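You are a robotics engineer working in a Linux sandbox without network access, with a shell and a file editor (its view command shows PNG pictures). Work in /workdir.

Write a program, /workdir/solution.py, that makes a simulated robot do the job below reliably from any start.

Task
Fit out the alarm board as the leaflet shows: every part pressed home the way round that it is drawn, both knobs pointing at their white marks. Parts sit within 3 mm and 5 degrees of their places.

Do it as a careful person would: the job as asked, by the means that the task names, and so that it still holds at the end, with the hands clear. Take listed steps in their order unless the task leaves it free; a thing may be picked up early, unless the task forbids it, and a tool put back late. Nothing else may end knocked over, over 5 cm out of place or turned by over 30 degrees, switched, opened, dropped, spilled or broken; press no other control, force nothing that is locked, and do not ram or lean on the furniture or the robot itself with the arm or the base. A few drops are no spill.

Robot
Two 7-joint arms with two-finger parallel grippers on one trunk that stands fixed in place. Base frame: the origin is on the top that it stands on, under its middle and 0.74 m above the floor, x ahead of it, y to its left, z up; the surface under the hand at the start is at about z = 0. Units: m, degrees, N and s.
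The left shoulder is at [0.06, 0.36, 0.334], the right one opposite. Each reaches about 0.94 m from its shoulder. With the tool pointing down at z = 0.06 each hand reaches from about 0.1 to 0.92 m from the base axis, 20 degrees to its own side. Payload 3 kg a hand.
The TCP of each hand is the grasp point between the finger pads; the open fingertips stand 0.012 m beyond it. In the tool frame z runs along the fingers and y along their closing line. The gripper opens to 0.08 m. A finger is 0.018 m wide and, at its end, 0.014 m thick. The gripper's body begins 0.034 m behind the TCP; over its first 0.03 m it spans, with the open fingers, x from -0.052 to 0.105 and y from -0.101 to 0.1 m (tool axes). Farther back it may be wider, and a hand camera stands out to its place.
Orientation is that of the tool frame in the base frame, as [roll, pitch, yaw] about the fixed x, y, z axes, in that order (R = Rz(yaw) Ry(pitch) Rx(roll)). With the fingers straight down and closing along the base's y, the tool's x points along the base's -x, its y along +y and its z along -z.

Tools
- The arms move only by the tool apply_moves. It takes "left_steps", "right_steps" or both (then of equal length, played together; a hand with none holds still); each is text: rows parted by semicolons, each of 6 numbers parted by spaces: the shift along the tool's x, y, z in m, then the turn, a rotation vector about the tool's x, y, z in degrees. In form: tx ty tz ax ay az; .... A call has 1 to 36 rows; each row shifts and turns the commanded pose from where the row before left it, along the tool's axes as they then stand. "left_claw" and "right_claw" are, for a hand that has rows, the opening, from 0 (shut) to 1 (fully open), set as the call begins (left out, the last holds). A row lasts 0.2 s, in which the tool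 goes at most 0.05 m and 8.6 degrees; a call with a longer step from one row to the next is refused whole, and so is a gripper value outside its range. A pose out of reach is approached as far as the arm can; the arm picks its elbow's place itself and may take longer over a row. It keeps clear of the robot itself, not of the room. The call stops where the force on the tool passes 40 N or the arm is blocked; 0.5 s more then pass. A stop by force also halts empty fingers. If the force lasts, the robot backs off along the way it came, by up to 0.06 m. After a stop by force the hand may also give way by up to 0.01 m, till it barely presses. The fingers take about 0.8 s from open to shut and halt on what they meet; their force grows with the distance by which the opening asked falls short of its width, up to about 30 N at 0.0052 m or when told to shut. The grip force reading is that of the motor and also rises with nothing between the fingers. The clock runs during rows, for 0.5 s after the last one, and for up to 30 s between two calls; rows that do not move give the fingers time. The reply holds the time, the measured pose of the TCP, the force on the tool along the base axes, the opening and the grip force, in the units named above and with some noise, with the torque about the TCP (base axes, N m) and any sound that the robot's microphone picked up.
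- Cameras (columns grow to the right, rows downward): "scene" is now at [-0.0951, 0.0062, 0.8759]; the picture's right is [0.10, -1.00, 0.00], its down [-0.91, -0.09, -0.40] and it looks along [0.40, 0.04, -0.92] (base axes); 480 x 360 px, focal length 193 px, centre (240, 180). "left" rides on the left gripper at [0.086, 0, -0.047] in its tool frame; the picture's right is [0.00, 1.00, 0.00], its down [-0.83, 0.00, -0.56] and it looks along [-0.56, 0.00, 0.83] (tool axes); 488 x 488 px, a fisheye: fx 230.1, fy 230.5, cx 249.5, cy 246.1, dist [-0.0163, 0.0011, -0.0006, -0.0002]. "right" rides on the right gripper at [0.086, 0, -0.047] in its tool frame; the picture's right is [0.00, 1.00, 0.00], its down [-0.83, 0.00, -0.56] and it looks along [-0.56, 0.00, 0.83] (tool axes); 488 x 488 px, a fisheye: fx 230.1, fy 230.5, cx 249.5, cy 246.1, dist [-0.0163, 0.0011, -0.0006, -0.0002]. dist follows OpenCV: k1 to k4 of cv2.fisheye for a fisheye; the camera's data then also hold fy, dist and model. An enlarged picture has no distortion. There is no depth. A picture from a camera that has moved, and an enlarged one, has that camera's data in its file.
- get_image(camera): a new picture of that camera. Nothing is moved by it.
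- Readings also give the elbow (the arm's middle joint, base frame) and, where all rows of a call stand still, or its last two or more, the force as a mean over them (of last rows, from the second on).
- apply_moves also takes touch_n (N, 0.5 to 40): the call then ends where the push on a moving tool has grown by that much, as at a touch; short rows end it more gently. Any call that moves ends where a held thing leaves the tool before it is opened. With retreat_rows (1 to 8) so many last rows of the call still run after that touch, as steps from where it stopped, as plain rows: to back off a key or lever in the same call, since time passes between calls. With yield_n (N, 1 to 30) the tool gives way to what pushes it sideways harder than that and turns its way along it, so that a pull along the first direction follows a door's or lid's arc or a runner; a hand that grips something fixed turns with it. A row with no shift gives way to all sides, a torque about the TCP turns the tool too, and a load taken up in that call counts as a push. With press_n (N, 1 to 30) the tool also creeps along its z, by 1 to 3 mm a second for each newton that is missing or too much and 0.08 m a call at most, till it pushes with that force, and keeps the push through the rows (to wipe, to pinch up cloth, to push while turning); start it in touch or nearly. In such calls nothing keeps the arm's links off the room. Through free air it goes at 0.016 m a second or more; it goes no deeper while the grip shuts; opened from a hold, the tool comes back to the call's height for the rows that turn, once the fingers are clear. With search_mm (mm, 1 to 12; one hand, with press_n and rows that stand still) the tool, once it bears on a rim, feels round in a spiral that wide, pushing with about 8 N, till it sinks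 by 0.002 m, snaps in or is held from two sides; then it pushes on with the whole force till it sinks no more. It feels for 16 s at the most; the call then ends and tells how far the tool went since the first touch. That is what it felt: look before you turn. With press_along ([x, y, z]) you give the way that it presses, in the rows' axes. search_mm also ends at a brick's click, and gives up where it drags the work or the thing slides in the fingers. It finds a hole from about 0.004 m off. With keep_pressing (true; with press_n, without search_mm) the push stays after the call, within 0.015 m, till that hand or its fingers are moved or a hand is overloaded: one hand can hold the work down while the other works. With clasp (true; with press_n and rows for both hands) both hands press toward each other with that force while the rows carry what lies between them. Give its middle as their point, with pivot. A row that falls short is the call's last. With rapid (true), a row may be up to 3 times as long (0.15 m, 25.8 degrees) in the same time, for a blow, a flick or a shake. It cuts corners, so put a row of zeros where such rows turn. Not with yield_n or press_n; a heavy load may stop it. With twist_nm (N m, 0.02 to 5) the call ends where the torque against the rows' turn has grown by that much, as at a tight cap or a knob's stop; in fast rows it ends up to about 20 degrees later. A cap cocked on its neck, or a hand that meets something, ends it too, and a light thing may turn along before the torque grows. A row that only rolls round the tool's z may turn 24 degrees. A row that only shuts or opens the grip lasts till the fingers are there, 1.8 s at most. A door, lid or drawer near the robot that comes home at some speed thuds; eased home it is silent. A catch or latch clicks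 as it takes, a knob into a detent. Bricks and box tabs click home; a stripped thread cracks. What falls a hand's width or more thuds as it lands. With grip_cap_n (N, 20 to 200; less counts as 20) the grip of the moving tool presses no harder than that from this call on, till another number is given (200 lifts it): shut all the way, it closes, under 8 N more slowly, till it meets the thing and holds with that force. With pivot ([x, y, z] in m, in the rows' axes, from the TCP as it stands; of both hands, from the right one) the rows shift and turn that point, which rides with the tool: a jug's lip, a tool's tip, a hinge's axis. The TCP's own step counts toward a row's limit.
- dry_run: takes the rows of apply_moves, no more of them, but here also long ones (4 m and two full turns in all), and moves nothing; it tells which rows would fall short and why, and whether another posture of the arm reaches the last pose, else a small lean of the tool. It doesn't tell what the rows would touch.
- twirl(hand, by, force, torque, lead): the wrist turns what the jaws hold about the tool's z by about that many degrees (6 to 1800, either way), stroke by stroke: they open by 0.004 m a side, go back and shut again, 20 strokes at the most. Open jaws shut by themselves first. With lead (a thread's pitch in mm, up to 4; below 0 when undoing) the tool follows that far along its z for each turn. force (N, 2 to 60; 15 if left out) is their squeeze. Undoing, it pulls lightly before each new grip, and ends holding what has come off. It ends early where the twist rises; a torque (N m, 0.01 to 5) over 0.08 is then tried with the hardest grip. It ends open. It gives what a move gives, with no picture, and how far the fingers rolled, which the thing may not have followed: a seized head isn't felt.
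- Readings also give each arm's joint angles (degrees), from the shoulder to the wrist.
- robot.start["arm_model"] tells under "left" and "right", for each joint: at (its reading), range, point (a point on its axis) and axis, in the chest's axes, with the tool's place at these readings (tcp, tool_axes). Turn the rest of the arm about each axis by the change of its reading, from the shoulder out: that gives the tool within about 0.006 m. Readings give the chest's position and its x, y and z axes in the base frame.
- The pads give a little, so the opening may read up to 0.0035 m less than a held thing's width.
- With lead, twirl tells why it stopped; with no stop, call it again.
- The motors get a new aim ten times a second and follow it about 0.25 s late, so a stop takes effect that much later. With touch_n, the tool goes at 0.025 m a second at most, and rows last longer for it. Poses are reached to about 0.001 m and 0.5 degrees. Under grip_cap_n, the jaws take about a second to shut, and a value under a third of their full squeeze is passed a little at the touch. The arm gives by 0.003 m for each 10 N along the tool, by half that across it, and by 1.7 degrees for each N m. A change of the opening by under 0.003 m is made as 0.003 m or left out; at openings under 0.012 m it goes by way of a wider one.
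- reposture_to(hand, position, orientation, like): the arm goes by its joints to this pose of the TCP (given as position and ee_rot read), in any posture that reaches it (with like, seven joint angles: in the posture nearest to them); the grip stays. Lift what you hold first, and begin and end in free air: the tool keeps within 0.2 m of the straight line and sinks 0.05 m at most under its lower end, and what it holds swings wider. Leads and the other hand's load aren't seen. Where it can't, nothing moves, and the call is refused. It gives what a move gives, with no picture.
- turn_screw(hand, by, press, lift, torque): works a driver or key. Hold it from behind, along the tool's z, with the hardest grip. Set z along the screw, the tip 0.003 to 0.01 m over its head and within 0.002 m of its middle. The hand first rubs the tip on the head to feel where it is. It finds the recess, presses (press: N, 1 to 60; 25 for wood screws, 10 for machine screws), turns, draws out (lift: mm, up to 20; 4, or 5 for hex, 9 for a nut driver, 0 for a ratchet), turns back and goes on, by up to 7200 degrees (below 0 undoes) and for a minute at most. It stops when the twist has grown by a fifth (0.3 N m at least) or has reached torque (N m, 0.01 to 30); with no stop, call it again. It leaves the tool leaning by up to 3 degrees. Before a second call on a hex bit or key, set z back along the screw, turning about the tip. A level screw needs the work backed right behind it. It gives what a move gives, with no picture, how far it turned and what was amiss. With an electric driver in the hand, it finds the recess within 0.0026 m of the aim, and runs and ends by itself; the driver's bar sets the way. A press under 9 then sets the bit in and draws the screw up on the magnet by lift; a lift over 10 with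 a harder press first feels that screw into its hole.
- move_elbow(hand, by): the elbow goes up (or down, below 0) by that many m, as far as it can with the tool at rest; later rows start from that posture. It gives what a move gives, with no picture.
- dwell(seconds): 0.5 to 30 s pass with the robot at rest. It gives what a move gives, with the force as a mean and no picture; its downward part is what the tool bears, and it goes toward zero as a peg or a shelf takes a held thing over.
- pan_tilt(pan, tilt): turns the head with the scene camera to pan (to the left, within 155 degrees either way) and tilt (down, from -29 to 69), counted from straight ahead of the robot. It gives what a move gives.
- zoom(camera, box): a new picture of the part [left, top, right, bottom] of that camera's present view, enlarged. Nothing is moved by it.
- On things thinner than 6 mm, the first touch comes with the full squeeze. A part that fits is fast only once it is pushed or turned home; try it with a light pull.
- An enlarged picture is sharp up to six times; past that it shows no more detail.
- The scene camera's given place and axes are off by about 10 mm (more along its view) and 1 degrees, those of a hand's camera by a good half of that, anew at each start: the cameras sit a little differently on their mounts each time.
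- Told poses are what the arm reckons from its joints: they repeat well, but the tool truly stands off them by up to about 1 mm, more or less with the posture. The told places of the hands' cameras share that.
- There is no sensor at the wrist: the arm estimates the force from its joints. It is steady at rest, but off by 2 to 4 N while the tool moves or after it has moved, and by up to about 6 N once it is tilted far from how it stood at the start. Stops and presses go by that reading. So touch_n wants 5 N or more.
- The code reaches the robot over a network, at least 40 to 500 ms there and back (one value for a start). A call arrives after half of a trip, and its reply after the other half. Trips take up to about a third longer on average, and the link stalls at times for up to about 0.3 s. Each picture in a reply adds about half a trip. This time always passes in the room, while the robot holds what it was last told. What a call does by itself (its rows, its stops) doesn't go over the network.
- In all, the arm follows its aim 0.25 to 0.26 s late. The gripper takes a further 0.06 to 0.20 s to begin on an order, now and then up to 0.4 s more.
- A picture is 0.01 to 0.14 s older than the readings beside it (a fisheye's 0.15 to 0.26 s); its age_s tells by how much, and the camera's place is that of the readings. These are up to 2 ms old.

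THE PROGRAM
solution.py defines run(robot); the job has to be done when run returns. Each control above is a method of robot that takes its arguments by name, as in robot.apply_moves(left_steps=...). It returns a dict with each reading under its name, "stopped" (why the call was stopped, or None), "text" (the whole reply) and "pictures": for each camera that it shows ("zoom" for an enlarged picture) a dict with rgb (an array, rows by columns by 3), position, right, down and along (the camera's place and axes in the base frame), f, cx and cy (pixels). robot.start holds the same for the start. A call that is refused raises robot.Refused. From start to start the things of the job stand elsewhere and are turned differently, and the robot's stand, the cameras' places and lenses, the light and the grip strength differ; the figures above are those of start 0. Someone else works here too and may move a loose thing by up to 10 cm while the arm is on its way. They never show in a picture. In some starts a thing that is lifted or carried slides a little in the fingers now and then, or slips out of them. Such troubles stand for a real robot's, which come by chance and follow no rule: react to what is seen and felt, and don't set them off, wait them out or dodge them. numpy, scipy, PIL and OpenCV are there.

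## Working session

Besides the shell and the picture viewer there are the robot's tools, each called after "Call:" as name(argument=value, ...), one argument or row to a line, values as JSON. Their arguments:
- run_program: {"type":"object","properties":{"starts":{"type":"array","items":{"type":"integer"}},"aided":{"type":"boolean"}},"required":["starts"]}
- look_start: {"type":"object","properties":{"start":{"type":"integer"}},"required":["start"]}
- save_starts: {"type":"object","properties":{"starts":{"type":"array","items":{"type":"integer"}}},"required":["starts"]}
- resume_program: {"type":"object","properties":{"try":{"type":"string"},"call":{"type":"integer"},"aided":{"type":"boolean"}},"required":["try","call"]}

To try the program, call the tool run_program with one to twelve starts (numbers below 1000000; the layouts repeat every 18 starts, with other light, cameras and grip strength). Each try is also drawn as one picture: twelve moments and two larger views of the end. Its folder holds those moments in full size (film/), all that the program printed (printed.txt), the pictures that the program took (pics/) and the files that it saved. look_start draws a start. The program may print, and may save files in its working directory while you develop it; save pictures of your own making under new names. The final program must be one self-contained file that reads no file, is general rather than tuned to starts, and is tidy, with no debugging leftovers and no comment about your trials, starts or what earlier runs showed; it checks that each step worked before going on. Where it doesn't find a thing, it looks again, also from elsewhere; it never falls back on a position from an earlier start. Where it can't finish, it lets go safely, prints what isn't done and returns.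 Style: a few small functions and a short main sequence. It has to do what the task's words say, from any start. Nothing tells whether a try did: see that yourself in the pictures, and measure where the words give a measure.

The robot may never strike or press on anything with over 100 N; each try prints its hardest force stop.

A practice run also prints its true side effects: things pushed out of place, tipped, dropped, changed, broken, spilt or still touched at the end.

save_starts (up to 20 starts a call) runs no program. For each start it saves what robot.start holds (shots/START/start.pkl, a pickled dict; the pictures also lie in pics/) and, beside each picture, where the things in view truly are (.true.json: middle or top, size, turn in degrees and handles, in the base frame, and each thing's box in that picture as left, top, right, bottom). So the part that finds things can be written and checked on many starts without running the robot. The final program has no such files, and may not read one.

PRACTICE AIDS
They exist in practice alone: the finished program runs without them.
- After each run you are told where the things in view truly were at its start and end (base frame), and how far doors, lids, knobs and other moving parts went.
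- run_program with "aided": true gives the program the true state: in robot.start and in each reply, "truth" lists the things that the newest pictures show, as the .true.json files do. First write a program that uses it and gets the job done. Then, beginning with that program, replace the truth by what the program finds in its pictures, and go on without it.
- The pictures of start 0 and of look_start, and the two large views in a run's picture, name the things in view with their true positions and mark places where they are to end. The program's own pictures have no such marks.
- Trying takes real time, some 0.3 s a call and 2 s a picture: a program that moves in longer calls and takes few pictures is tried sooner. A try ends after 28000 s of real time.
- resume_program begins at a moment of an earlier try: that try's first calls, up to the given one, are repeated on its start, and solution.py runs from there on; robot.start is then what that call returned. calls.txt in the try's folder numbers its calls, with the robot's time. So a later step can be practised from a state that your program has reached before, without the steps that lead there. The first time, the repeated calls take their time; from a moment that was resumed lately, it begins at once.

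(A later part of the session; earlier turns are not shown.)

```bash
cd /workdir && sed -n 1450,1880p solution.py
```

```text
                                                 for rows in batches(np.arange(len(frames)))])
    least = np.minimum(homing.min(0), laying)

    def onward(arm, k):
        found = job.choices([arm], homes[:, k], homing[:, k], terrain, Arm.reach_down)
        return min([laying[k] + 0.5] + [choice[0] for choice in found]) - least[k]
    found = job.choices(job.arms, part.pose @ frames, least, terrain, Arm.reach_down, onward)
    return [(cost, arm, joints, frames[k], width) for cost, arm, k, joints in found[:1] if cost < np.inf]


def choose_grasp(job, part):
    """An arm, its posture above a part, the tool's pose in the part's frame and the part's width there, or None."""
    terrain = job.world.terrain(without=part)
    options = [option for grip in GRIPS[part.name] for option in best_grasp(job, part, terrain, grip)]
    return min(options, key=lambda option: option[0])[1:] if options else None


def pinches(part):
    """Poses of the tool in which the fingers would catch a part anywhere, its widths there, and the costs."""
    points = apply(part.pose, part.shape.edges[:, 0])
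    top = shift(*part.middle[:2], points[:, 2].max())
    tools, costs = chain([(top @ turn("z", yaw), 0) for yaw in range(0, 360, 10)],
                         [(shift(along * MM), (along / 12) ** 2) for along in range(-16, 17, 2)],
                         [(turn("x", roll), (roll / 20) ** 2) for roll in (-20, -10, 0, 10, 20)],
                         [(turn("y", tilt) @ DOWN, abs(tilt) / 40) for tilt in (-36, -18, 0, 18, 36)],
                         [(shift(0, 0, (deep - 12) * MM), (6 / deep) ** 2) for deep in (3, 4.5, 6.5, 9, 13)])
    widths = np.zeros(len(tools))
    for rows in batches(np.arange(len(tools))):
        seen = np.float32(points - tools[rows, None, :3, 3]) @ np.float32(tools[rows, :3, :3] / MM)
        inset = np.minimum(9 - np.abs(seen[..., 0]), 12 - seen[..., 2])  # how far a point lies within the pads' outline
        outer, inner = (np.where(inset > least, [seen[..., 1], -seen[..., 1]], -99) for least in (-0.5, 1.5))
        touched = outer > outer.max(2, keepdims=True) - 0.7
        left, right = (touched[..., None] * seen).sum(2) / touched.sum(2)[..., None]
        skew, taper = np.degrees(np.arccos(unit(left - right)[:, 1].clip(0, 1))), (outer.max(2) - inner.max(2)).max(0)
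        widths[rows] = outer.max(2).sum(0) * MM
        tools[rows, :3, 3] += tools[rows, :3, 1] * (left + right)[:, 1:2] / 2 * MM
        firm = (skew < 22) & (taper < 0.7) & (widths[rows] > 11.5 * MM) & (widths[rows] < 0.072)
        costs[rows] += np.where(firm & (seen[..., 2].min(1) > -30), (skew / 10) ** 2 + 2 * taper, np.inf)
    return tools, widths.round(3), costs


def choose_pinch(job, part):
    """Like choose_grasp, but any hold will do in which the part can be lifted out of where it lies."""
    terrain, (tools, widths, costs) = job.world.terrain(without=part), pinches(part)
    for width in np.unique(widths[costs < np.inf]):
        costs[widths == width] = terrain.crowding(tools[widths == width], width, costs[widths == width])
    for _, arm, k, joints in job.choices(job.arms, tools, costs, terrain, Arm.reach_down):
        return arm, joints, inverse(part.pose) @ tools[k], widths[k]


def choose_seat(job, arm):
    """The posture above the seat that suits the held part best and the number of that seat, or None."""
    terrain, hold = job.world.terrain(), shift(0, 0, 0.8 * MM) @ inverse(arm.held)
    tools, costs = seatings(job.world, arm.part, hold[None], arm.width + 0.7 * MM, terrain, np.zeros(1))
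    for _, _, number, joints in job.choices([arm], tools[:, 0], costs[:, 0], terrain, Arm.reach_down):
        return joints, number


def free_spots(job, arm, terrain):
    """The best places to set the held part down, with their costs: level, roomy, and near the hand and the board."""
    spots = floor_spots(terrain, (0.33, 0), (0.2, 0.5), 0.02)
    tight, roomy = (terrain.height(spots, margin) - terrain.height(spots, -margin) < MM
                    for margin in (int(arm.part.shape.radius / MM) + extra for extra in (3, 18)))
    costs = np.where(tight, 1.5 * ~roomy, np.inf) + 2 * (terrain.height(spots, 112) > 0.05)
    costs += 2 * job.visits(spots, 0.05) + 2 * np.linalg.norm(spots - arm.pose[:3, 3], axis=1)
    costs += 5 * np.linalg.norm(spots - [0.36, job.world.fixtures[BOARD][1, 3], 0], axis=1)
    costs += 25 * np.maximum(0, 0.28 - spots[:, 0])
    return [(shift(*spots[k]), costs[k]) for k in np.argsort(costs)[:60]]


def dumps(arm, drop):
    """Poses of the tool that set the held part on the origin with any side up, and their costs."""
    for tilt in range(-32, 33, 16):
        pose = resting(arm.part.shape, turn("y", tilt) @ DOWN @ arm.held)
        yield shift(0, 0, drop) @ pose @ inverse(arm.held), 30 + apply(pose, arm.part.shape.centre)[2] / (2 * MM)


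def choose_rest(job, arm):
    """A posture and the tool's pose below it to set the held part down on a free spot."""
    terrain, shape = job.world.terrain(), arm.part.shape
    places, yaws = free_spots(job, arm, terrain), [(turn("z", yaw), 0) for yaw in range(0, 360, 24)]
    for drop in (0, 0.005, 0.012):
        holds, costs = (row[:, 0] for row in rests(shape, inverse(arm.held)[None], arm.width, np.zeros(1), drop))
        tools, costs = chain(places, yaws, [(holds[k], costs[k]) for k in np.argsort(costs)[:4]] + [*dumps(arm, drop)])
        costs = terrain.crowding(tools, arm.width, costs + 3 * (tools @ arm.held)[:, 0, 2] ** 2)
        for _, _, k, joints in job.choices([arm], tools, costs, terrain, Arm.reach_down):
            return joints, tools[k]
    raise Trouble("there is no free spot for it")


def drags(job, part, terrain):
    """The best few shifts that take a part into the open without meeting anything."""
    headings = [(job.world.fixtures[BOARD] @ turn("z", yaw))[:3, 0] for yaw in range(0, 360, 15)]
    ways = np.array([far * heading for heading in headings for far in (0.015, 0.03, 0.05, 0.07)])
    swept = apply(part.pose, part.shape.edges[:, 0]) + np.linspace(0, 1, 36)[:, None, None, None] * ways[:, None]
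    gaps = (swept[..., 2] - terrain.height(swept)).clip(max=0).sum(2)
    costs = np.where((gaps < gaps[0] - 5 * MM).any(0), np.inf, 10 * np.linalg.norm(ways, axis=1))
    costs += 2 * job.visits(part.middle + ways, 0.035)
    for margin, high in ((2, 0.008), (8, 0.008), (16, 0.008), (26, 0.008), (35, 0.1), (55, 0.1), (75, 0.1)):
        costs += terrain.height(part.middle + ways, int(part.shape.radius / MM) + margin) > high
    return [shift(*ways[k]) for k in np.argsort(costs)[:6] if costs[k] < np.inf]


def choose_drag(job, part):
    """An arm, its posture above a part, the tool's pose with shut fingers on the part and a shift for it, or None."""
    terrain, points = job.world.terrain(without=part), apply(part.pose, part.shape.edges[:, 0])
    top = points[points[:, 2] > points[:, 2].max() - 0.5 * MM].mean(0)
    tools, leans = chain([(shift(*top) @ turn("z", yaw), 0) for yaw in range(0, 360, 15)],
                         [(turn("y", tilt) @ DOWN @ shift(9 * MM * np.sign(tilt), 0, -12 * MM), abs(tilt) / 30)
                          for tilt in (-55, -48, -40, -32, -24, -12, 0, 12, 24, 32, 40, 48, 55)])
    for way in drags(job, part, terrain):
        costs = terrain.crowding(way @ tools, 0, terrain.crowding(tools, 0, leans))
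        found = job.choices(job.arms, tools, costs, terrain, Arm.reach_down,
                            lambda arm, k: arm.reach_down(way @ tools[k], terrain)[0])
        for _, arm, k, joints in (choice for choice in found if choice[0] < np.inf):
            return arm, joints, tools[k], way


# ---------------------------------------------------------------- the job

class Job:
    """The robot, what it knows of the table, and which arm is at work."""

    def __init__(self, robot):
        self.robot, self.world = robot, World()
        self.arms, self.active = [Arm(robot, side) for side in ("left", "right")], None
        self.setbacks, self.unsure = [], False
        for arm in self.arms:
            arm.slide(shift(-0.03, 0, 0.37 - arm.pose[2, 3]) @ arm.pose, 0.04)
            arm.park(FLAT)
        self.head = Head(robot)

    def use(self, arm):
        """Parks the arm at work unless it is this one."""
        if self.active not in (None, arm):
            self.active.park(self.world.terrain())
        self.active = arm

    def choices(self, arms, tools, costs, terrain, reach, onward=lambda arm, index: 0):
        """The cheapest of the poses that an arm reaches, as (cost, arm, index, posture)."""
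        found, best = [], np.inf
        for index in np.argsort(costs):
            if costs[index] >= best:
                break
            for arm in arms:
                strain, joints = reach(arm, tools[index], terrain)
                if strain < np.inf:
                    cost = costs[index] + strain + 0.3 * (arm is not self.active)
                    cost += self.doubt(arm, tools[index]) + onward(arm, index)
                    found.append((cost, arm, index, joints))
                    best = min(best, cost)
        return sorted(found, key=lambda choice: choice[0])

    def visits(self, spots, radius):
        """How many setbacks there have been within a radius of spots."""
        return sum(np.linalg.norm((spots - tool[:3, 3])[..., :2], axis=-1) < radius for _, tool in self.setbacks)

    def doubt(self, arm, tool):
        """The cost of a pose for lying near ones at which an arm has failed."""
        return sum(0.7 + 2.5 * (angle(inverse(tool) @ failed) < 18) for other, failed in self.setbacks
                   if other is arm and distance(tool, failed) < 0.025)

    @contextlib.contextmanager
    def aiming(self, arm, tool):
        """Remembers a pose of the tool if the steps toward it fail."""
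        self.setbacks.append((arm, tool))
        yield
        self.setbacks.pop()


def check_hold(job, arm, trust=0.15):
    """Looks how the part sits in the fingers, with that much trust that it has not slid. Tells whether it is seen."""
    shape, others = arm.part.shape, job.world.things()
    view = arm.picture(apply(arm.pose @ arm.held, shape.centre), shape.radius + 0.012)
    if arm.width < 0.01:
        arm.part.lost_at, arm.part = arm.pose[:3, 3], None
        raise Trouble("a part slipped out")
    before, pads = arm.pose @ arm.held, arm.pose @ shift(0, 0, 0.008)
    guesses = [(pads @ turn("y", swing) @ inverse(pads) @ before, [3, 1, 3, 2, 10, 3]) for swing in (0, -15, 15)]
    if arm.part.name == "siren":
        guesses += [(before @ turn("z", yaw), [0.6, 0.6, 0.6, 3, 3, 10]) for yaw in range(-45, 45, 15)]
    fits = [fit(shape, guess, [view], spread, others, (2, 1, 0.5, 0.3, 0.2), arm.pose) for guess, spread in guesses]
    fits.append(fit(shape, before, [view], [0.6, 0.6, 0.6, 1, 2, 1.5], others, (0.6, 0.3, 0.2), arm.pose))

    def rating(pose, share):
        slid = np.linalg.norm(apply(pose, shape.corners) - apply(before, shape.corners), axis=1).mean()
        return share + evidence(shape, pose, [view], others) - trust * min(slid / (2 * MM), 1)
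    pose, share = max(fits, key=lambda pair: rating(*pair))
    if share > 0.4:
        arm.held = inverse(arm.pose) @ pose
    return share > 0.4


def take_hold(job, part, arm, joints, grip, width, leeway=1.6 * MM):
    """Closes a hand on a part, after a last look at it. Gives that arm."""
    job.use(arm)
    with job.aiming(arm, part.pose @ grip):
        arm.grip(width + 2 * GAP)
        arm.travel(joints, job.world.terrain())
        view = arm.picture(part.middle, part.shape.radius + 0.015)
        others = job.world.things(without=part)
        pose, share = fit(part.shape, part.pose, [view], [0.7, 0.7, 0.4, 1, 1, 1.5], others, (2, 1, 0.5, 0.3))
        if share < 0.45:
            raise Trouble("it is not where it was")
        arm.arrive(raised(pose @ grip, 0.03))
        arm.arrive(pose @ grip, step=0.004, touch_n=9)
        arm.grip(0)
        if abs(arm.width + 0.7 * MM - width) > leeway:
            arm.grip(width + 2 * GAP)
            raise Trouble("the fingers missed it")
    arm.part, arm.held, part.pose, part.plugged = part, inverse(arm.pose) @ pose, None, None
    return arm


def let_go(job, arm):
    """Opens the fingers and draws the hand back."""
    job.world.put(arm.part, arm.pose @ arm.held)
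    arm.grip(arm.width + 2 * GAP + MM)
    arm.slide(raised(arm.pose, LIFT))
    arm.part = None


def set_down(job, arm):
    """Sets the held part down on a free spot, as upright as it can be."""
    joints, tool = choose_rest(job, arm)
    with job.aiming(arm, tool):
        arm.travel(joints, job.world.terrain())
        floor = lowest(tool @ arm.held, arm.part.shape.corners)
        leeway = 0.004 if check_hold(job, arm) else 0.025
        tool = shift(0, 0, floor - lowest(tool @ arm.held, arm.part.shape.corners)) @ tool
        arm.arrive(shift(0, 0, leeway) @ tool)
    if arm.slide(shift(0, 0, -MM) @ tool, step=0.0008, touch_n=5)["stopped"]:
        arm.slide(shift(0, 0, MM) @ arm.pose)
    let_go(job, arm)
    job.setbacks.append((arm, tool))


def lift_out(job, part, *pinch):
    """Lifts a part out of a tight spot, held anyhow, and sets it down in the open."""
    arm = take_hold(job, part, *pinch, leeway=4 * MM)
    arm.arrive(shift(0, 0, LIFT) @ arm.pose, step=0.006)
    check_hold(job, arm, 0.05)
    set_down(job, arm)


def drag(job, part, arm, joints, tool, way):
    """Draws a part over the table with the fingertips, to where there is room to take it."""
    job.use(arm)
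    with job.aiming(arm, tool):
        arm.grip(0)
        arm.travel(joints, job.world.terrain())
        arm.arrive(shift(0, 0, 0.004) @ tool, step=0.004, touch_n=9)
        if not arm.slide(shift(0, 0, -5 * MM) @ tool, step=0.0006, touch_n=5)["stopped"]:
            raise Trouble("the fingers missed it")
    arm.slide(way @ arm.pose, step=0.002, press_n=6, press_along=(-tool[2, :3]).tolist())
    arm.slide(raised(way @ tool, LIFT))
    job.world.put(part, way @ part.pose)
    job.setbacks.append((arm, tool))


def line_up(job, arm, seat, height, trust=0.15):
    """Brings the held part over its seat by a look at it and at the board. Gives the tool's pose with the part home."""
    if not check_hold(job, arm, trust):
        raise Trouble("it does not show in the hand")
    view = arm.picture(apply(job.world.fixtures[BOARD], seat[:3, 3]), 0.07)
    view.fingers.append((arm.part.shape, arm.pose @ arm.held))
    board = refit(job.world, BOARD, [view], (3, 1.5, 0.7, 0.4, 0.3))
    if board is None:
        raise Trouble("the board is not where it was")
    home = frame((level(board) @ seat)[:3, :3], apply(board, seat[:3, 3])) @ inverse(arm.held)
    arm.arrive(shift(0, 0, height) @ home)
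    return home


def insert(job, arm, joints, number):
    """Presses the held part into one of its seats and lets go."""
    world, part = job.world, arm.part
    part.snapped, part.presses = False, 0
    seat = inverse(world.fixtures[BOARD]) @ world.seats(part)[number]
    with job.aiming(arm, world.fixtures[BOARD] @ seat @ inverse(arm.held)):
        arm.travel(joints, world.terrain())
        line_up(job, arm, seat, 0.013)
        for trust in (0.15, 0.05, 0.05):
            home = line_up(job, arm, seat, 0.011, trust)
            arm.slide(shift(0, 0, -MM) @ home, step=0.0012, touch_n=6)
            if not part.snapped:
                arm.press(25)
            if not part.snapped:
                arm.press(28, search_mm=3)
            if part.snapped or arm.pose[2, 3] - home[2, 3] < 3.5 * MM:
                arm.held = inverse(arm.pose) @ world.seats(part)[number]
                return let_go(job, arm)
            arm.slide(shift(0, 0, 0.013) @ home)
        raise Trouble(f"the {part.name} does not go in")


def adjust(job, part):
    """Takes hold of a part in its socket and presses it once more; a knob that is down is turned to its mark."""
    _, high, _, turned = job.world.misfit(part)
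    grasp = choose_grasp(job, part)
    if not grasp:
        raise Trouble(f"no hand gets at the {part.name}")
    arm = take_hold(job, part, *grasp)
    if part.name == "knob" and part.pressed and high < 1.2 * MM:
        arm.slide(arm.pose @ arm.held @ turn("z", -turned) @ inverse(arm.held))
    else:
        arm.press(30)
        part.presses += 1
    let_go(job, arm)


def fetch(job, part):
    """Takes a loose part home if it can; else it is brought to where it is easier to take."""
    grasp, visits = choose_grasp(job, part), job.visits(part.middle, 0.03)
    remedies = [(choose_pinch, lift_out), (choose_drag, drag)] if not grasp or visits > 2 else []
    for choose, remedy in remedies[::-1 if visits % 2 else 1]:
        way = choose(job, part)
        if way:
            return remedy(job, part, *way)
    if not grasp:
        raise Trouble(f"no hand gets at the {part.name}")
    arm = take_hold(job, part, *grasp)
    arm.arrive(shift(0, 0, LIFT) @ arm.pose)
    way = check_hold(job, arm, 0.05) and choose_seat(job, arm)
    insert(job, arm, *way) if way else set_down(job, arm)


def is_home(world, part, views):
    """Whether views show a part, which has been pressed, in its seat."""
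    board = refit(world, BOARD, views, (2, 1, 0.5, 0.3))
    if board is None or part.plugged is None:
        return False
    others = world.things(without=part)
    pose, share = fit(part.shape, board @ part.plugged, views, [0.3, 0.3, 3, 3, 3, 8], others, (3, 2, 1, 0.5, 0.3))
    if share <= 0.5:
        return False
    world.put(part, level(board) @ inverse(board) @ pose)
    aside, high, tipped, turned = world.misfit(part)
    seated = aside < 1.5 * MM and high < 1.2 * MM and tipped < 3
    return part.pressed and seated and abs(turned) < (2 if part.name == "knob" else 4)


def advance(job, part):
    """Takes a part one step on. Tells whether it is seen to be home."""
    if part.pose is None:
        hunt(job, part)
    views = examine(job, part)
    if part.plugged is None:
        fetch(job, part)
    elif is_home(job.world, part, views):
        return True
    else:
        adjust(job, part)
    return part.plugged is not None and is_home(job.world, part, [job.active.picture(part.middle, 0.06)])


def back_off(job):
    """Gets the hand at work clear and empty, with what it held set down."""
    arm = job.active
    if arm:
        if arm.pose[2, 3] < 0.075:
            arm.slide(raised(arm.pose, 0.08 - arm.pose[2, 3]))
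        if arm.pose[0, 3] < 0.25:
            arm.slide(shift(0.02) @ arm.pose)
        if arm.part and arm.width > 0.01:
            set_down(job, arm)
        arm.part = None


def persist(job, tries, step, *args):
    """Repeats a step till it tells that it is done; after any trouble, all is looked for anew."""
    job.setbacks = []
    for _ in range(tries):
        try:
            if job.unsure:
                back_off(job)
                (survey if job.head.calibrated else overview)(job)
                job.unsure = False
            if step(job, *args):
                return True
        except (Trouble, job.robot.Refused) as trouble:
            print("Trying again:", trouble)
            job.unsure = True
    return False


def get_ready(job):
    """Calibrates the cameras and finds everything."""
    overview(job)
    for arm in job.arms:
        calibrate_hand(job, arm)
    calibrate_head(job)
    survey(job)
    return True


def fit_out(job):
    """Takes the parts that are not done home, in the leaflet's order."""
    for part in job.world.parts:
        part.done = part.done or persist(job, 12, advance, part)


def inspect(job):
    """Looks the board over. Parts that do not show in their seats are to be seen to again, and so are the knobs."""
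    world, seen = job.world, []
    for x, y in ((-0.05, 0.025), (0.05, 0.025), (0.05, -0.025), (-0.05, -0.025)):
        view = look(job, apply(world.fixtures[BOARD], [x, y, 0.02]), 0.08, 0.15)
        near = [part for part in world.parts if distance(part.place, shift(x, y, 0.02)) < 0.055 and part not in seen]
        seen += [part for part in near if part.name != "knob" and is_home(world, part, [view])]
    for part in world.parts:
        part.done = part in seen
    return True


def finish(job):
    """Leaves both hands empty and clear."""
    back_off(job)
    job.use(None)
    return True


def run(robot):
    job = Job(robot)
    if persist(job, 4, get_ready):
        fit_out(job)
        persist(job, 3, inspect)
        fit_out(job)
    persist(job, 3, finish)
    missing = [part.name for part in job.world.parts if not part.done]
    print("Not done: " + ", ".join(missing) if missing else "All parts are home.")
```

Call:
run_program(
  starts=[300,301,302,303,304,305,306,307,308,309,310,311],
)

```text
start 300: the program ran to its end; ended at 1343 s after 801 calls; force stops 1, the hardest at 40 N; side effects: none; picture: runs/032_start300/film.png
truly, at the start (base frame, m): alarm board middle [0.26, 0.02, 0.016], turned -10.0 degrees; memory chip middle [0.322, 0.362, 0.011], turned -179.0 degrees; controller module middle [0.407, 0.233, 0.014], turned -72.0 degrees; blue relay middle [0.469, 0.293, 0.014], turned 177.0 degrees; round siren middle [0.371, -0.207, 0.017], turned -127.0 degrees; display module middle [0.411, 0.326, 0.014], turned -65.0 degrees; motion sensor middle [0.309, -0.162, 0.019], turned -3.0 degrees; smoke sensor middle [0.331, -0.086, 0.01], turned -1.0 degrees; green terminal block middle [0.355, -0.255, 0.018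], turned -90.0 degrees; pointer knob middle [0.251, 0.239, 0.013], turned 62.0 degrees; alarm leaflet middle [0.607, 0.04, 0.133], turned -88.0 degrees; beige parts tray middle [0.355, 0.29, 0.007], turned -90.0 degrees; grey parts tray middle [0.355, -0.23, 0.007], turned -90.0 degrees; orange t-shirt middle [0.375, 0.566, 0.007], its own corners (two of the hem, then the upper outer ends) [[0.237, 0.434, 0.011], [0.512, 0.433, 0.011], [0.422, 0.542, 0.005], [0.328, 0.544, 0.005]], the middle of its top edge [0.375, 0.455, 0.006], 44% lying open
truly, at the end (base frame, m): alarm board middle [0.259, 0.017, 0.016], turned -8.0 degrees; memory chip middle [0.247, 0.016, 0.021], turned -8.0 degrees; controller module middle [0.191, 0.025, 0.023], turned -8.0 degrees; blue relay middle [0.292, 0.01, 0.027], turned 172.0 degrees; round siren middle [0.332, 0.004, 0.027], turned -98.0 degrees; display module middle [0.214, 0.068, 0.023], turned -8.0 degrees; motion sensor middle [0.29, 0.059, 0.029], turned -8.0 degrees; smoke sensor middle [0.339, 0.051, 0.027], turned -8.0 degrees; green terminal block middle [0.337, -0.041, 0.027], turned -8.0 degrees; pointer knob middle [0.213, -0.023, 0.029], turned -10.0 degrees; pointer knob middle [0.175, -0.017, 0.029], turned -8.0 degrees; red key top middle [0.246, -0.028, 0.025], turned 171.0 degrees; yellow key top middle [0.276, -0.032, 0.025], turned 82.0 degrees; green key top middle [0.306, -0.037, 0.025], turned -98.0 degrees
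All parts are home.

start 301: the program ran to its end; ended at 1218 s after 788 calls; force stops 5, the hardest at 40 N; side effects: none; picture: runs/032_start301/film.png
truly, at the start (base frame, m): alarm board middle [0.387, 0.042, 0.016], turned 89.0 degrees; memory chip middle [0.46, 0.303, 0.011], turned 60.0 degrees; controller module middle [0.293, 0.218, 0.013], turned -122.0 degrees; blue relay middle [0.385, 0.321, 0.014], turned 156.0 degrees; round siren middle [0.396, -0.099, 0.012], turned 83.0 degrees; display module middle [0.424, 0.21, 0.014], turned -143.0 degrees; motion sensor middle [0.369, -0.224, 0.019], turned 80.0 degrees; smoke sensor middle [0.381, -0.158, 0.017], turned 38.0 degrees; green terminal block middle [0.301, -0.215, 0.013], turned 155.0 degrees; yellow key top middle [0.285, -0.285, 0.011], turned -90.0 degrees; alarm leaflet middle [0.615, 0.039, 0.133], turned -93.0 degrees; grey parts tray middle [0.355, -0.23, 0.007], turned -90.0 degrees; beige parts tray middle [0.355, 0.29, 0.007], turned -90.0 degrees; orange t-shirt middle [0.374, 0.567, 0.007], its own corners (two of the hem, then the upper outer ends) [[0.237, 0.434, 0.011], [0.512, 0.434, 0.011], [0.422, 0.542, 0.005], [0.327, 0.544, 0.005]], the middle of its top edge [0.375, 0.455, 0.006], 44% lying open; yellow duster middle [0.328, -0.493, 0.016], its own corners [[0.415, -0.451, 0.001], [0.434, -0.531, 0.013], [0.223, -0.504, 0.001], [0.283, -0.421, 0.002]], 30% lying open
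truly, at the end (base frame, m): alarm board middle [0.383, 0.042, 0.016], turned 90.0 degrees; memory chip middle [0.385, 0.029, 0.022], turned 90.0 degrees; controller module middle [0.385, -0.026, 0.023], turned 89.0 degrees; blue relay middle [0.385, 0.074, 0.027], turned -90.0 degrees; round siren middle [0.385, 0.116, 0.027], turned 179.0 degrees; display module middle [0.339, -0.011, 0.023], turned 90.0 degrees; motion sensor middle [0.337, 0.066, 0.029], turned 90.0 degrees; smoke sensor middle [0.337, 0.116, 0.027], turned 91.0 degrees; green terminal block middle [0.429, 0.127, 0.027], turned 90.0 degrees; pointer knob middle [0.429, -0.037, 0.029], turned 89.0 degrees; pointer knob middle [0.429, 0.001, 0.029], turned 90.0 degrees; red key top middle [0.429, 0.035, 0.025], turned -91.0 degrees; yellow key top middle [0.429, 0.065, 0.025], turned -180.0 degrees; green key top middle [0.429, 0.095, 0.025], turned 90.0 degrees
Trying again: the left hand did not get through
All parts are home.

start 302: the program ran to its end; ended at 1175 s after 765 calls; force stops 2, the hardest at 40 N; side effects: none; picture: runs/032_start302/film.png
truly, at the start (base frame, m): alarm board middle [0.264, -0.059, 0.016], turned 6.0 degrees; memory chip middle [0.305, 0.131, 0.011], turned -68.0 degrees; controller module middle [0.399, 0.235, 0.014], turned -87.0 degrees; blue relay middle [0.315, 0.274, 0.014], turned -4.0 degrees; round siren middle [0.336, -0.315, 0.017], turned -173.0 degrees; display module middle [0.403, 0.088, 0.014], turned 69.0 degrees; motion sensor middle [0.404, -0.302, 0.019], turned -66.0 degrees; smoke sensor middle [0.425, -0.355, 0.018], turned -90.0 degrees; green terminal block middle [0.355, -0.355, 0.018], turned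 -90.0 degrees; pointer knob middle [0.25, 0.245, 0.013], turned -17.0 degrees; pointer knob middle [0.25, 0.155, 0.013], turned 16.0 degrees; red key top middle [0.202, -0.365, 0.006], turned 15.0 degrees; yellow key top middle [0.238, -0.38, 0.011], turned -77.0 degrees; green key top middle [0.285, -0.275, 0.011], turned -90.0 degrees; alarm leaflet middle [0.618, -0.024, 0.133], turned -91.0 degrees; grey parts tray middle [0.355, -0.33, 0.007], turned -90.0 degrees
truly, at the end (base frame, m): alarm board middle [0.262, -0.058, 0.016], turned 7.0 degrees; memory chip middle [0.25, -0.061, 0.021], turned 7.0 degrees; controller module middle [0.195, -0.068, 0.023], turned 7.0 degrees; blue relay middle [0.295, -0.056, 0.027], turned 7.0 degrees; round siren middle [0.336, -0.051, 0.027], turned -173.0 degrees; display module middle [0.205, -0.021, 0.023], turned 6.0 degrees; motion sensor middle [0.281, -0.009, 0.029], turned 7.0 degrees; smoke sensor middle [0.33, -0.004, 0.027], turned 7.0 degrees; green terminal block middle [0.353, -0.093, 0.027], turned 7.0 degrees; pointer knob middle [0.19, -0.113, 0.029], turned 6.0 degrees; pointer knob middle [0.228, -0.108, 0.029], turned 5.0 degrees; red key top middle [0.262, -0.104, 0.025], turned 97.0 degrees; yellow key top middle [0.292, -0.101, 0.025], turned 97.0 degrees; green key top middle [0.321, -0.097, 0.025], turned 6.0 degrees
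All parts are home.

start 303: the program ran to its end; ended at 2258 s after 1324 calls; force stops 1, the hardest at 40 N; side effects: none; picture: runs/032_start303/film.png
truly, at the start (base frame, m): alarm board middle [0.252, -0.004, 0.016], turned -12.0 degrees; memory chip middle [0.249, 0.226, 0.011], turned -120.0 degrees; controller module middle [0.275, 0.327, 0.013], turned 161.0 degrees; blue relay middle [0.406, 0.263, 0.014], turned -7.0 degrees; round siren middle [0.354, -0.14, 0.012], turned -37.0 degrees; display module middle [0.359, 0.212, 0.014], turned -93.0 degrees; motion sensor middle [0.257, -0.139, 0.014], turned -170.0 degrees; smoke sensor middle [0.32, -0.271, 0.017], turned -54.0 degrees; green terminal block middle [0.318, -0.184, 0.014], turned -105.0 degrees; pointer knob middle [0.201, 0.254, 0.013], turned 55.0 degrees; pointer knob middle [0.168, 0.156, 0.013], turned -56.0 degrees; red key top middle [0.231, -0.195, 0.011], turned -7.0 degrees; yellow key top middle [0.234, -0.258, 0.011], turned 92.0 degrees; green key top middle [0.207, -0.347, 0.011], turned 100.0 degrees; alarm leaflet middle [0.562, -0.01, 0.133], turned -86.0 degrees; beige parts tray middle [0.291, 0.245, 0.007], turned -93.0 degrees
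truly, at the end (base frame, m): alarm board middle [0.249, -0.003, 0.016], turned -13.0 degrees; memory chip middle [0.237, -0.002, 0.022], turned -13.0 degrees; controller module middle [0.183, 0.01, 0.023], turned -13.0 degrees; blue relay middle [0.281, -0.012, 0.027], turned -13.0 degrees; round siren middle [0.321, -0.021, 0.027], turned 168.0 degrees; display module middle [0.208, 0.051, 0.023], turned -13.0 degrees; motion sensor middle [0.283, 0.036, 0.029], turned -13.0 degrees; smoke sensor middle [0.331, 0.026, 0.027], turned -13.0 degrees; green terminal block middle [0.323, -0.067, 0.027], turned -13.0 degrees; pointer knob middle [0.163, -0.031, 0.029], turned -13.0 degrees; pointer knob middle [0.2, -0.039, 0.029], turned -15.0 degrees; red key top middle [0.233, -0.047, 0.025], turned 77.0 degrees; yellow key top middle [0.263, -0.053, 0.025], turned -103.0 degrees; green key top middle [0.292, -0.06, 0.025], turned -102.0 degrees
Trying again: the controller is not where it was
Trying again: the right arm was stopped on its way
Trying again: a part slipped out
Trying again: the right arm was stopped on its way
Trying again: the left arm was stopped on its way
Trying again: the left arm was stopped on its way
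All parts are home.

start 304: the program ran to its end; ended at 1667 s after 963 calls; force stops 1, the hardest at 40 N; side effects: none; picture: runs/032_start304/film.png
truly, at the start (base frame, m): alarm board middle [0.352, 0.152, 0.016], turned -179.0 degrees; memory chip middle [0.467, 0.352, 0.011], turned -2.0 degrees; controller module middle [0.409, 0.313, 0.013], turned -163.0 degrees; blue relay middle [0.4, 0.481, 0.014], turned 150.0 degrees; round siren middle [0.353, -0.056, 0.017], turned 98.0 degrees; display module middle [0.42, 0.396, 0.014], turned -2.0 degrees; motion sensor middle [0.344, 0.017, 0.014], turned 159.0 degrees; smoke sensor middle [0.429, 0.008, 0.012], turned -56.0 degrees; green terminal block middle [0.35, -0.101, 0.013], turned -95.0 degrees; pointer knob middle [0.272, 0.485, 0.013], turned 138.0 degrees; pointer knob middle [0.257, 0.343, 0.013], turned 44.0 degrees; alarm leaflet middle [0.596, 0.122, 0.133], turned -90.0 degrees; orange t-shirt middle [0.374, 0.667, 0.007], its own corners (two of the hem, then the upper outer ends) [[0.237, 0.534, 0.011], [0.512, 0.534, 0.011], [0.422, 0.642, 0.005], [0.327, 0.644, 0.005]], the middle of its top edge [0.375, 0.555, 0.006], 44% lying open; beige parts tray middle [0.355, 0.39, 0.007], turned -90.0 degrees; grey parts tray middle [0.355, -0.13, 0.007], turned -90.0 degrees
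truly, at the end (base frame, m): alarm board middle [0.345, 0.145, 0.016], turned -180.0 degrees; memory chip middle [0.357, 0.147, 0.021], turned -180.0 degrees; controller module middle [0.413, 0.147, 0.023], turned -180.0 degrees; blue relay middle [0.312, 0.146, 0.027], turned -1.0 degrees; round siren middle [0.271, 0.146, 0.027], turned 90.0 degrees; display module middle [0.397, 0.101, 0.023], turned -180.0 degrees; motion sensor middle [0.321, 0.098, 0.029], turned -180.0 degrees; smoke sensor middle [0.271, 0.098, 0.027], turned -180.0 degrees; green terminal block middle [0.259, 0.19, 0.027], turned -180.0 degrees; pointer knob middle [0.385, 0.191, 0.029], turned 179.0 degrees; pointer knob middle [0.423, 0.191, 0.029], turned 178.0 degrees; red key top middle [0.351, 0.191, 0.025], turned 90.0 degrees; yellow key top middle [0.321, 0.19, 0.025], turned 90.0 degrees; green key top middle [0.291, 0.19, 0.025], turned 0.0 degrees
Trying again: the relay is not where it was
All parts are home.

start 305: the program ran to its end; ended at 6431 s after 3241 calls; force stops 0; side effects: none; picture: runs/032_start305/film.png
truly, at the start (base frame, m): alarm board middle [0.329, -0.171, 0.016], turned -81.0 degrees; memory chip middle [0.471, 0.163, 0.011], turned 80.0 degrees; controller module middle [0.378, 0.125, 0.013], turned -92.0 degrees; blue relay middle [0.318, -0.002, 0.014], turned 151.0 degrees; round siren middle [0.334, -0.35, 0.017], turned -116.0 degrees; display module middle [0.433, 0.006, 0.014], turned 137.0 degrees; motion sensor middle [0.426, -0.337, 0.019], turned 0.0 degrees; smoke sensor middle [0.332, -0.403, 0.017], turned -63.0 degrees; green terminal block middle [0.406, -0.383, 0.013], turned 95.0 degrees; pointer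 knob middle [0.204, 0.075, 0.008], turned 82.0 degrees; pointer knob middle [0.283, 0.059, 0.013], turned 66.0 degrees; red key top middle [0.161, -0.503, 0.006], turned -97.0 degrees; yellow key top middle [0.245, -0.511, 0.011], turned 68.0 degrees; green key top middle [0.154, -0.452, 0.006], turned -136.0 degrees; alarm leaflet middle [0.617, -0.104, 0.133], turned -90.0 degrees; grey parts tray middle [0.355, -0.43, 0.007], turned -90.0 degrees
truly, at the end (base frame, m): alarm board middle [0.325, -0.159, 0.016], turned -80.0 degrees; memory chip middle [0.321, -0.147, 0.021], turned -80.0 degrees; controller module middle [0.312, -0.092, 0.023], turned -80.0 degrees; blue relay middle [0.329, -0.192, 0.027], turned 99.0 degrees; round siren middle [0.336, -0.232, 0.027], turned -81.0 degrees; display module middle [0.36, -0.1, 0.023], turned -80.0 degrees; motion sensor middle [0.375, -0.174, 0.029], turned -80.0 degrees; smoke sensor middle [0.384, -0.224, 0.027], turned -81.0 degrees; green terminal block middle [0.295, -0.251, 0.027], turned 100.0 degrees; pointer knob middle [0.273, -0.127, 0.029], turned -81.0 degrees; pointer knob middle [0.267, -0.09, 0.029], turned -81.0 degrees; red key top middle [0.279, -0.161, 0.025], turned -80.0 degrees; yellow key top middle [0.284, -0.19, 0.025], turned 100.0 degrees; green key top middle [0.154, -0.452, 0.006], turned -136.0 degrees
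Trying again: the right arm was stopped on its way
Trying again: the left arm was stopped on its way
Trying again: the terminal block is not where it was
Trying again: the terminal block is not where it was
Trying again: the terminal block is not where it was
Trying again: the terminal block is not where it was
Trying again: the terminal block is not where it was
Trying again: the terminal block is not where it was
Trying again: the terminal block is not where it was
Trying again: the terminal block is not where it was
Trying again: the terminal block is not where it was
Trying again: it is not where it was
Trying again: the right arm was stopped on its way
Trying again: the right hand did not get through
Trying again: the right hand did not get through
Trying again: the right hand did not get through
Trying again: the right hand did not get through
Trying again: the right hand did not get through
Trying again: the right hand did not get through
Trying again: the right hand did not get through
Trying again: the right hand did not get through
Trying again: the right hand did not get through
Trying again: the right hand did not get through
Trying again: the right hand did not get through
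Trying again: the right hand did not get through
Trying again: the right hand did not get through
Trying again: the right hand did not get through
Trying again: the right hand did not get through
Trying again: the right hand did not get through
Trying again: the right hand did not get through
Trying again: the right hand did not get through
Trying again: the right arm was stopped on its way
Trying again: the green key is not where it was
Trying again: the green key is not where it was
Trying again: the green key is not where it was
Trying again: the green key is not where it was
Trying again: the green key is not where it was
Trying again: the green key is not where it was
Trying again: the green key is not where it was
Trying again: the green key is not where it was
Trying again: the green key is not where it was
Trying again: the green key is not where it was
Trying again: the green key is not where it was
Trying again: the green key is not where it was
Not done: green key

start 306: the program ran to its end; ended at 1508 s after 929 calls; force stops 0; side effects: none; picture: runs/032_start306/film.png
truly, at the start (base frame, m): alarm board middle [0.271, 0.023, 0.016], turned 16.0 degrees; memory chip middle [0.337, 0.282, 0.011], turned 8.0 degrees; controller module middle [0.328, 0.233, 0.014], turned -90.0 degrees; blue relay middle [0.31, 0.364, 0.014], turned 30.0 degrees; round siren middle [0.325, -0.199, 0.017], turned -35.0 degrees; display module middle [0.398, 0.256, 0.014], turned -90.0 degrees; motion sensor middle [0.406, -0.139, 0.019], turned 168.0 degrees; smoke sensor middle [0.392, -0.21, 0.017], turned -82.0 degrees; green terminal block middle [0.42, -0.081, 0.008], turned 137.0 degrees; pointer knob middle [0.244, 0.283, 0.013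], turned -166.0 degrees; pointer knob middle [0.21, 0.234, 0.013], turned 105.0 degrees; alarm leaflet middle [0.607, 0.057, 0.133], turned -93.0 degrees; grey parts tray middle [0.349, -0.229, 0.007], turned -90.0 degrees; beige parts tray middle [0.328, 0.285, 0.007], turned -90.0 degrees; orange t-shirt middle [0.375, 0.566, 0.007], its own corners (two of the hem, then the upper outer ends) [[0.237, 0.434, 0.011], [0.512, 0.433, 0.011], [0.422, 0.542, 0.005], [0.328, 0.544, 0.005]], the middle of its top edge [0.375, 0.455, 0.006], 44% lying open
truly, at the end (base frame, m): alarm board middle [0.27, 0.023, 0.016], turned 16.0 degrees; memory chip middle [0.259, 0.018, 0.021], turned 16.0 degrees; controller module middle [0.205, 0.002, 0.023], turned 15.0 degrees; blue relay middle [0.302, 0.03, 0.027], turned -164.0 degrees; round siren middle [0.342, 0.041, 0.027], turned 16.0 degrees; display module middle [0.208, 0.051, 0.023], turned 16.0 degrees; motion sensor middle [0.281, 0.074, 0.029], turned 16.0 degrees; smoke sensor middle [0.329, 0.088, 0.027], turned 16.0 degrees; green terminal block middle [0.366, 0.002, 0.027], turned 16.0 degrees; pointer knob middle [0.245, -0.032, 0.029], turned 16.0 degrees; pointer knob middle [0.208, -0.043, 0.029], turned 14.0 degrees; red key top middle [0.277, -0.023, 0.025], turned -74.0 degrees; yellow key top middle [0.306, -0.015, 0.025], turned -164.0 degrees; green key top middle [0.335, -0.006, 0.025], turned 16.0 degrees
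All parts are home.

start 307: the program ran to its end; ended at 1788 s after 994 calls; force stops 2, the hardest at 40 N; side effects: none; picture: runs/032_start307/film.png
truly, at the start (base frame, m): alarm board middle [0.312, 0.139, 0.016], turned 96.0 degrees; memory chip middle [0.29, 0.384, 0.011], turned 98.0 degrees; controller module middle [0.355, 0.338, 0.014], turned -90.0 degrees; blue relay middle [0.29, 0.446, 0.014], turned -145.0 degrees; round siren middle [0.309, -0.101, 0.017], turned -121.0 degrees; display module middle [0.425, 0.36, 0.014], turned -90.0 degrees; motion sensor middle [0.393, -0.034, 0.019], turned 14.0 degrees; smoke sensor middle [0.425, -0.155, 0.018], turned -90.0 degrees; green terminal block middle [0.394, -0.092, 0.013], turned 162.0 degrees; pointer knob middle [0.24, 0.486, 0.013], turned 114.0 degrees; pointer knob middle [0.267, 0.316, 0.013], turned -4.0 degrees; red key top middle [0.275, -0.063, 0.011], turned -162.0 degrees; yellow key top middle [0.23, -0.202, 0.011], turned 112.0 degrees; green key top middle [0.201, -0.144, 0.006], turned 116.0 degrees; alarm leaflet middle [0.623, 0.052, 0.133], turned -89.0 degrees; beige parts tray middle [0.355, 0.39, 0.007], turned -90.0 degrees
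truly, at the end (base frame, m): alarm board middle [0.308, 0.138, 0.016], turned 95.0 degrees; memory chip middle [0.311, 0.126, 0.021], turned 95.0 degrees; controller module middle [0.316, 0.071, 0.023], turned 96.0 degrees; blue relay middle [0.307, 0.171, 0.027], turned 95.0 degrees; round siren middle [0.303, 0.212, 0.027], turned -84.0 degrees; display module middle [0.269, 0.082, 0.023], turned 95.0 degrees; motion sensor middle [0.26, 0.158, 0.029], turned 95.0 degrees; smoke sensor middle [0.255, 0.207, 0.027], turned 95.0 degrees; green terminal block middle [0.346, 0.228, 0.027], turned 95.0 degrees; pointer knob middle [0.358, 0.103, 0.029], turned 98.0 degrees; pointer knob middle [0.361, 0.065, 0.029], turned 97.0 degrees; red key top middle [0.354, 0.136, 0.025], turned -85.0 degrees; yellow key top middle [0.352, 0.166, 0.025], turned 5.0 degrees; green key top middle [0.349, 0.196, 0.025], turned -175.0 degrees
Trying again: the right arm was stopped on its way
Trying again: the right arm was stopped on its way
Trying again: the right arm was stopped on its way
All parts are home.

start 308: the program ran to its end; ended at 1404 s after 887 calls; force stops 1, the hardest at 40 N; side effects: none; picture: runs/032_start308/film.png
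truly, at the start (base frame, m): alarm board middle [0.335, -0.08, 0.016], turned -88.0 degrees; memory chip middle [0.297, 0.149, 0.011], turned -163.0 degrees; controller module middle [0.469, 0.269, 0.013], turned 146.0 degrees; blue relay middle [0.315, 0.07, 0.012], turned -15.0 degrees; round siren middle [0.321, -0.275, 0.017], turned -113.0 degrees; display module middle [0.425, 0.16, 0.014], turned -90.0 degrees; motion sensor middle [0.407, -0.275, 0.019], turned 0.0 degrees; smoke sensor middle [0.425, -0.355, 0.018], turned -90.0 degrees; green terminal block middle [0.407, -0.315, 0.013], turned -68.0 degrees; red key top middle [0.177, -0.338, 0.006], turned 76.0 degrees; yellow key top middle [0.252, -0.367, 0.011], turned -59.0 degrees; green key top middle [0.285, -0.275, 0.011], turned -90.0 degrees; alarm leaflet middle [0.62, -0.063, 0.133], turned -91.0 degrees; grey parts tray middle [0.355, -0.33, 0.007], turned -90.0 degrees; yellow duster middle [0.328, -0.593, 0.016], its own corners [[0.415, -0.551, 0.001], [0.434, -0.631, 0.013], [0.223, -0.604, 0.001], [0.283, -0.521, 0.002]], 30% lying open; beige parts tray middle [0.355, 0.19, 0.007], turned -90.0 degrees
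truly, at the end (base frame, m): alarm board middle [0.332, -0.081, 0.016], turned -88.0 degrees; memory chip middle [0.329, -0.069, 0.022], turned -88.0 degrees; controller module middle [0.327, -0.013, 0.023], turned -88.0 degrees; blue relay middle [0.331, -0.113, 0.027], turned -87.0 degrees; round siren middle [0.333, -0.155, 0.027], turned -177.0 degrees; display module middle [0.374, -0.027, 0.023], turned -88.0 degrees; motion sensor middle [0.379, -0.103, 0.029], turned -87.0 degrees; smoke sensor middle [0.381, -0.153, 0.027], turned -88.0 degrees; green terminal block middle [0.289, -0.168, 0.027], turned -88.0 degrees; pointer knob middle [0.284, -0.042, 0.029], turned -87.0 degrees; pointer knob middle [0.283, -0.005, 0.029], turned -88.0 degrees; red key top middle [0.286, -0.076, 0.025], turned 92.0 degrees; yellow key top middle [0.287, -0.106, 0.025], turned 2.0 degrees; green key top middle [0.288, -0.136, 0.025], turned -88.0 degrees
Trying again: the yellow key is not where it was
All parts are home.

start 309: the program ran to its end; ended at 1556 s after 992 calls; force stops 2, the hardest at 40 N; side effects: none; picture: runs/032_start309/film.png
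truly, at the start (base frame, m): alarm board middle [0.334, 0.016, 0.016], turned -81.0 degrees; memory chip middle [0.294, 0.362, 0.011], turned -68.0 degrees; controller module middle [0.339, 0.28, 0.014], turned -126.0 degrees; blue relay middle [0.521, 0.294, 0.009], turned 137.0 degrees; round siren middle [0.357, -0.141, 0.017], turned 22.0 degrees; display module middle [0.428, 0.208, 0.014], turned -124.0 degrees; motion sensor middle [0.425, -0.175, 0.02], turned -90.0 degrees; smoke sensor middle [0.396, -0.226, 0.017], turned -95.0 degrees; green terminal block middle [0.327, -0.254, 0.013], turned 18.0 degrees; red key top middle [0.281, -0.27, 0.011], turned 162.0 degrees; green key top middle [0.285, -0.175, 0.011], turned -90.0 degrees; alarm leaflet middle [0.631, 0.002, 0.133], turned -90.0 degrees; grey parts tray middle [0.355, -0.23, 0.007], turned -90.0 degrees; beige parts tray middle [0.355, 0.29, 0.007], turned -90.0 degrees; orange t-shirt middle [0.374, 0.567, 0.007], its own corners (two of the hem, then the upper outer ends) [[0.237, 0.434, 0.011], [0.512, 0.434, 0.011], [0.422, 0.542, 0.005], [0.327, 0.544, 0.005]], the middle of its top edge [0.375, 0.455, 0.006], 44% lying open
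truly, at the end (base frame, m): alarm board middle [0.331, 0.012, 0.016], turned -82.0 degrees; memory chip middle [0.328, 0.023, 0.022], turned -82.0 degrees; controller module middle [0.32, 0.079, 0.023], turned -81.0 degrees; blue relay middle [0.334, -0.021, 0.027], turned -81.0 degrees; round siren middle [0.34, -0.062, 0.027], turned 98.0 degrees; display module middle [0.367, 0.069, 0.023], turned -81.0 degrees; motion sensor middle [0.38, -0.005, 0.029], turned -82.0 degrees; smoke sensor middle [0.388, -0.055, 0.027], turned -81.0 degrees; green terminal block middle [0.299, -0.08, 0.027], turned -82.0 degrees; pointer knob middle [0.28, 0.044, 0.029], turned -82.0 degrees; pointer knob middle [0.275, 0.082, 0.029], turned -82.0 degrees; red key top middle [0.285, 0.011, 0.025], turned -82.0 degrees; yellow key top middle [0.289, -0.019, 0.025], turned 98.0 degrees; green key top middle [0.294, -0.049, 0.025], turned -81.0 degrees
All parts are home.

start 310: the program ran to its end; ended at 1278 s after 837 calls; force stops 2, the hardest at 40 N; side effects: none; picture: runs/032_start310/film.png
truly, at the start (base frame, m): alarm board middle [0.257, 0.02, 0.016], turned -28.0 degrees; memory chip middle [0.458, 0.351, 0.011], turned -108.0 degrees; controller module middle [0.343, 0.362, 0.013], turned -142.0 degrees; blue relay middle [0.306, 0.286, 0.014], turned -135.0 degrees; round siren middle [0.331, -0.181, 0.017], turned 167.0 degrees; display module middle [0.447, 0.217, 0.014], turned -79.0 degrees; motion sensor middle [0.418, -0.093, 0.014], turned 67.0 degrees; smoke sensor middle [0.425, -0.255, 0.018], turned -90.0 degrees; green terminal block middle [0.327, -0.25, 0.013], turned -177.0 degrees; pointer knob middle [0.272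, 0.199, 0.013], turned 25.0 degrees; red key top middle [0.257, -0.244, 0.011], turned -57.0 degrees; yellow key top middle [0.26, -0.321, 0.011], turned -3.0 degrees; green key top middle [0.285, -0.207, 0.011], turned 119.0 degrees; alarm leaflet middle [0.628, 0.074, 0.133], turned -89.0 degrees; grey parts tray middle [0.355, -0.23, 0.007], turned -90.0 degrees; beige parts tray middle [0.351, 0.285, 0.007], turned -90.0 degrees
truly, at the end (base frame, m): alarm board middle [0.256, 0.018, 0.016], turned -27.0 degrees; memory chip middle [0.244, 0.022, 0.021], turned -28.0 degrees; controller module middle [0.194, 0.047, 0.023], turned -27.0 degrees; blue relay middle [0.284, 0.001, 0.027], turned 153.0 degrees; round siren middle [0.321, -0.018, 0.027], turned 153.0 degrees; display module middle [0.23, 0.081, 0.023], turned -27.0 degrees; motion sensor middle [0.298, 0.047, 0.029], turned -27.0 degrees; smoke sensor middle [0.343, 0.024, 0.027], turned -27.0 degrees; green terminal block middle [0.311, -0.063, 0.027], turned -28.0 degrees; pointer knob middle [0.165, 0.013, 0.029], turned -29.0 degrees; pointer knob middle [0.199, -0.005, 0.029], turned -28.0 degrees; red key top middle [0.229, -0.02, 0.025], turned 62.0 degrees; yellow key top middle [0.256, -0.034, 0.025], turned 152.0 degrees; green key top middle [0.283, -0.048, 0.025], turned 152.0 degrees
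All parts are home.

start 311: the program ran to its end; ended at 1614 s after 931 calls; force stops 3, the hardest at 40 N; side effects: none; picture: runs/032_start311/film.png
truly, at the start (base frame, m): alarm board middle [0.319, 0.03, 0.016], turned -109.0 degrees; memory chip middle [0.3, 0.346, 0.011], turned -48.0 degrees; controller module middle [0.383, 0.318, 0.013], turned -91.0 degrees; blue relay middle [0.333, 0.205, 0.014], turned 119.0 degrees; round siren middle [0.334, -0.133, 0.017], turned 14.0 degrees; display module middle [0.425, 0.26, 0.014], turned -90.0 degrees; motion sensor middle [0.413, -0.137, 0.019], turned 83.0 degrees; smoke sensor middle [0.399, -0.231, 0.017], turned -172.0 degrees; green terminal block middle [0.351, -0.2, 0.013], turned -36.0 degrees; alarm leaflet middle [0.624, 0.07, 0.133], turned -90.0 degrees; beige parts tray middle [0.355, 0.29, 0.007], turned -90.0 degrees; grey parts tray middle [0.355, -0.23, 0.007], turned -90.0 degrees; orange t-shirt middle [0.374, 0.567, 0.007], its own corners (two of the hem, then the upper outer ends) [[0.237, 0.434, 0.011], [0.512, 0.434, 0.011], [0.422, 0.542, 0.005], [0.327, 0.544, 0.005]], the middle of its top edge [0.375, 0.455, 0.006], 44% lying open; yellow duster middle [0.328, -0.493, 0.016], its own corners [[0.415, -0.451, 0.001], [0.434, -0.531, 0.013], [0.223, -0.504, 0.001], [0.283, -0.421, 0.002]], 30% lying open
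truly, at the end (base frame, m): alarm board middle [0.314, 0.023, 0.016], turned -109.0 degrees; memory chip middle [0.316, 0.035, 0.021], turned -109.0 degrees; controller module middle [0.334, 0.087, 0.023], turned -109.0 degrees; blue relay middle [0.301, -0.008, 0.027], turned -109.0 degrees; round siren middle [0.288, -0.047, 0.027], turned 71.0 degrees; display module middle [0.372, 0.058, 0.023], turned -109.0 degrees; motion sensor middle [0.349, -0.015, 0.029], turned -109.0 degrees; smoke sensor middle [0.333, -0.062, 0.027], turned -109.0 degrees; green terminal block middle [0.242, -0.044, 0.027], turned -109.0 degrees; pointer knob middle [0.295, 0.111, 0.029], turned -109.0 degrees; pointer knob middle [0.283, 0.075, 0.029], turned -108.0 degrees; red key top middle [0.272, 0.043, 0.025], turned -109.0 degrees; yellow key top middle [0.262, 0.015, 0.025], turned 161.0 degrees; green key top middle [0.253, -0.013, 0.025], turned 161.0 degrees
All parts are home.
```

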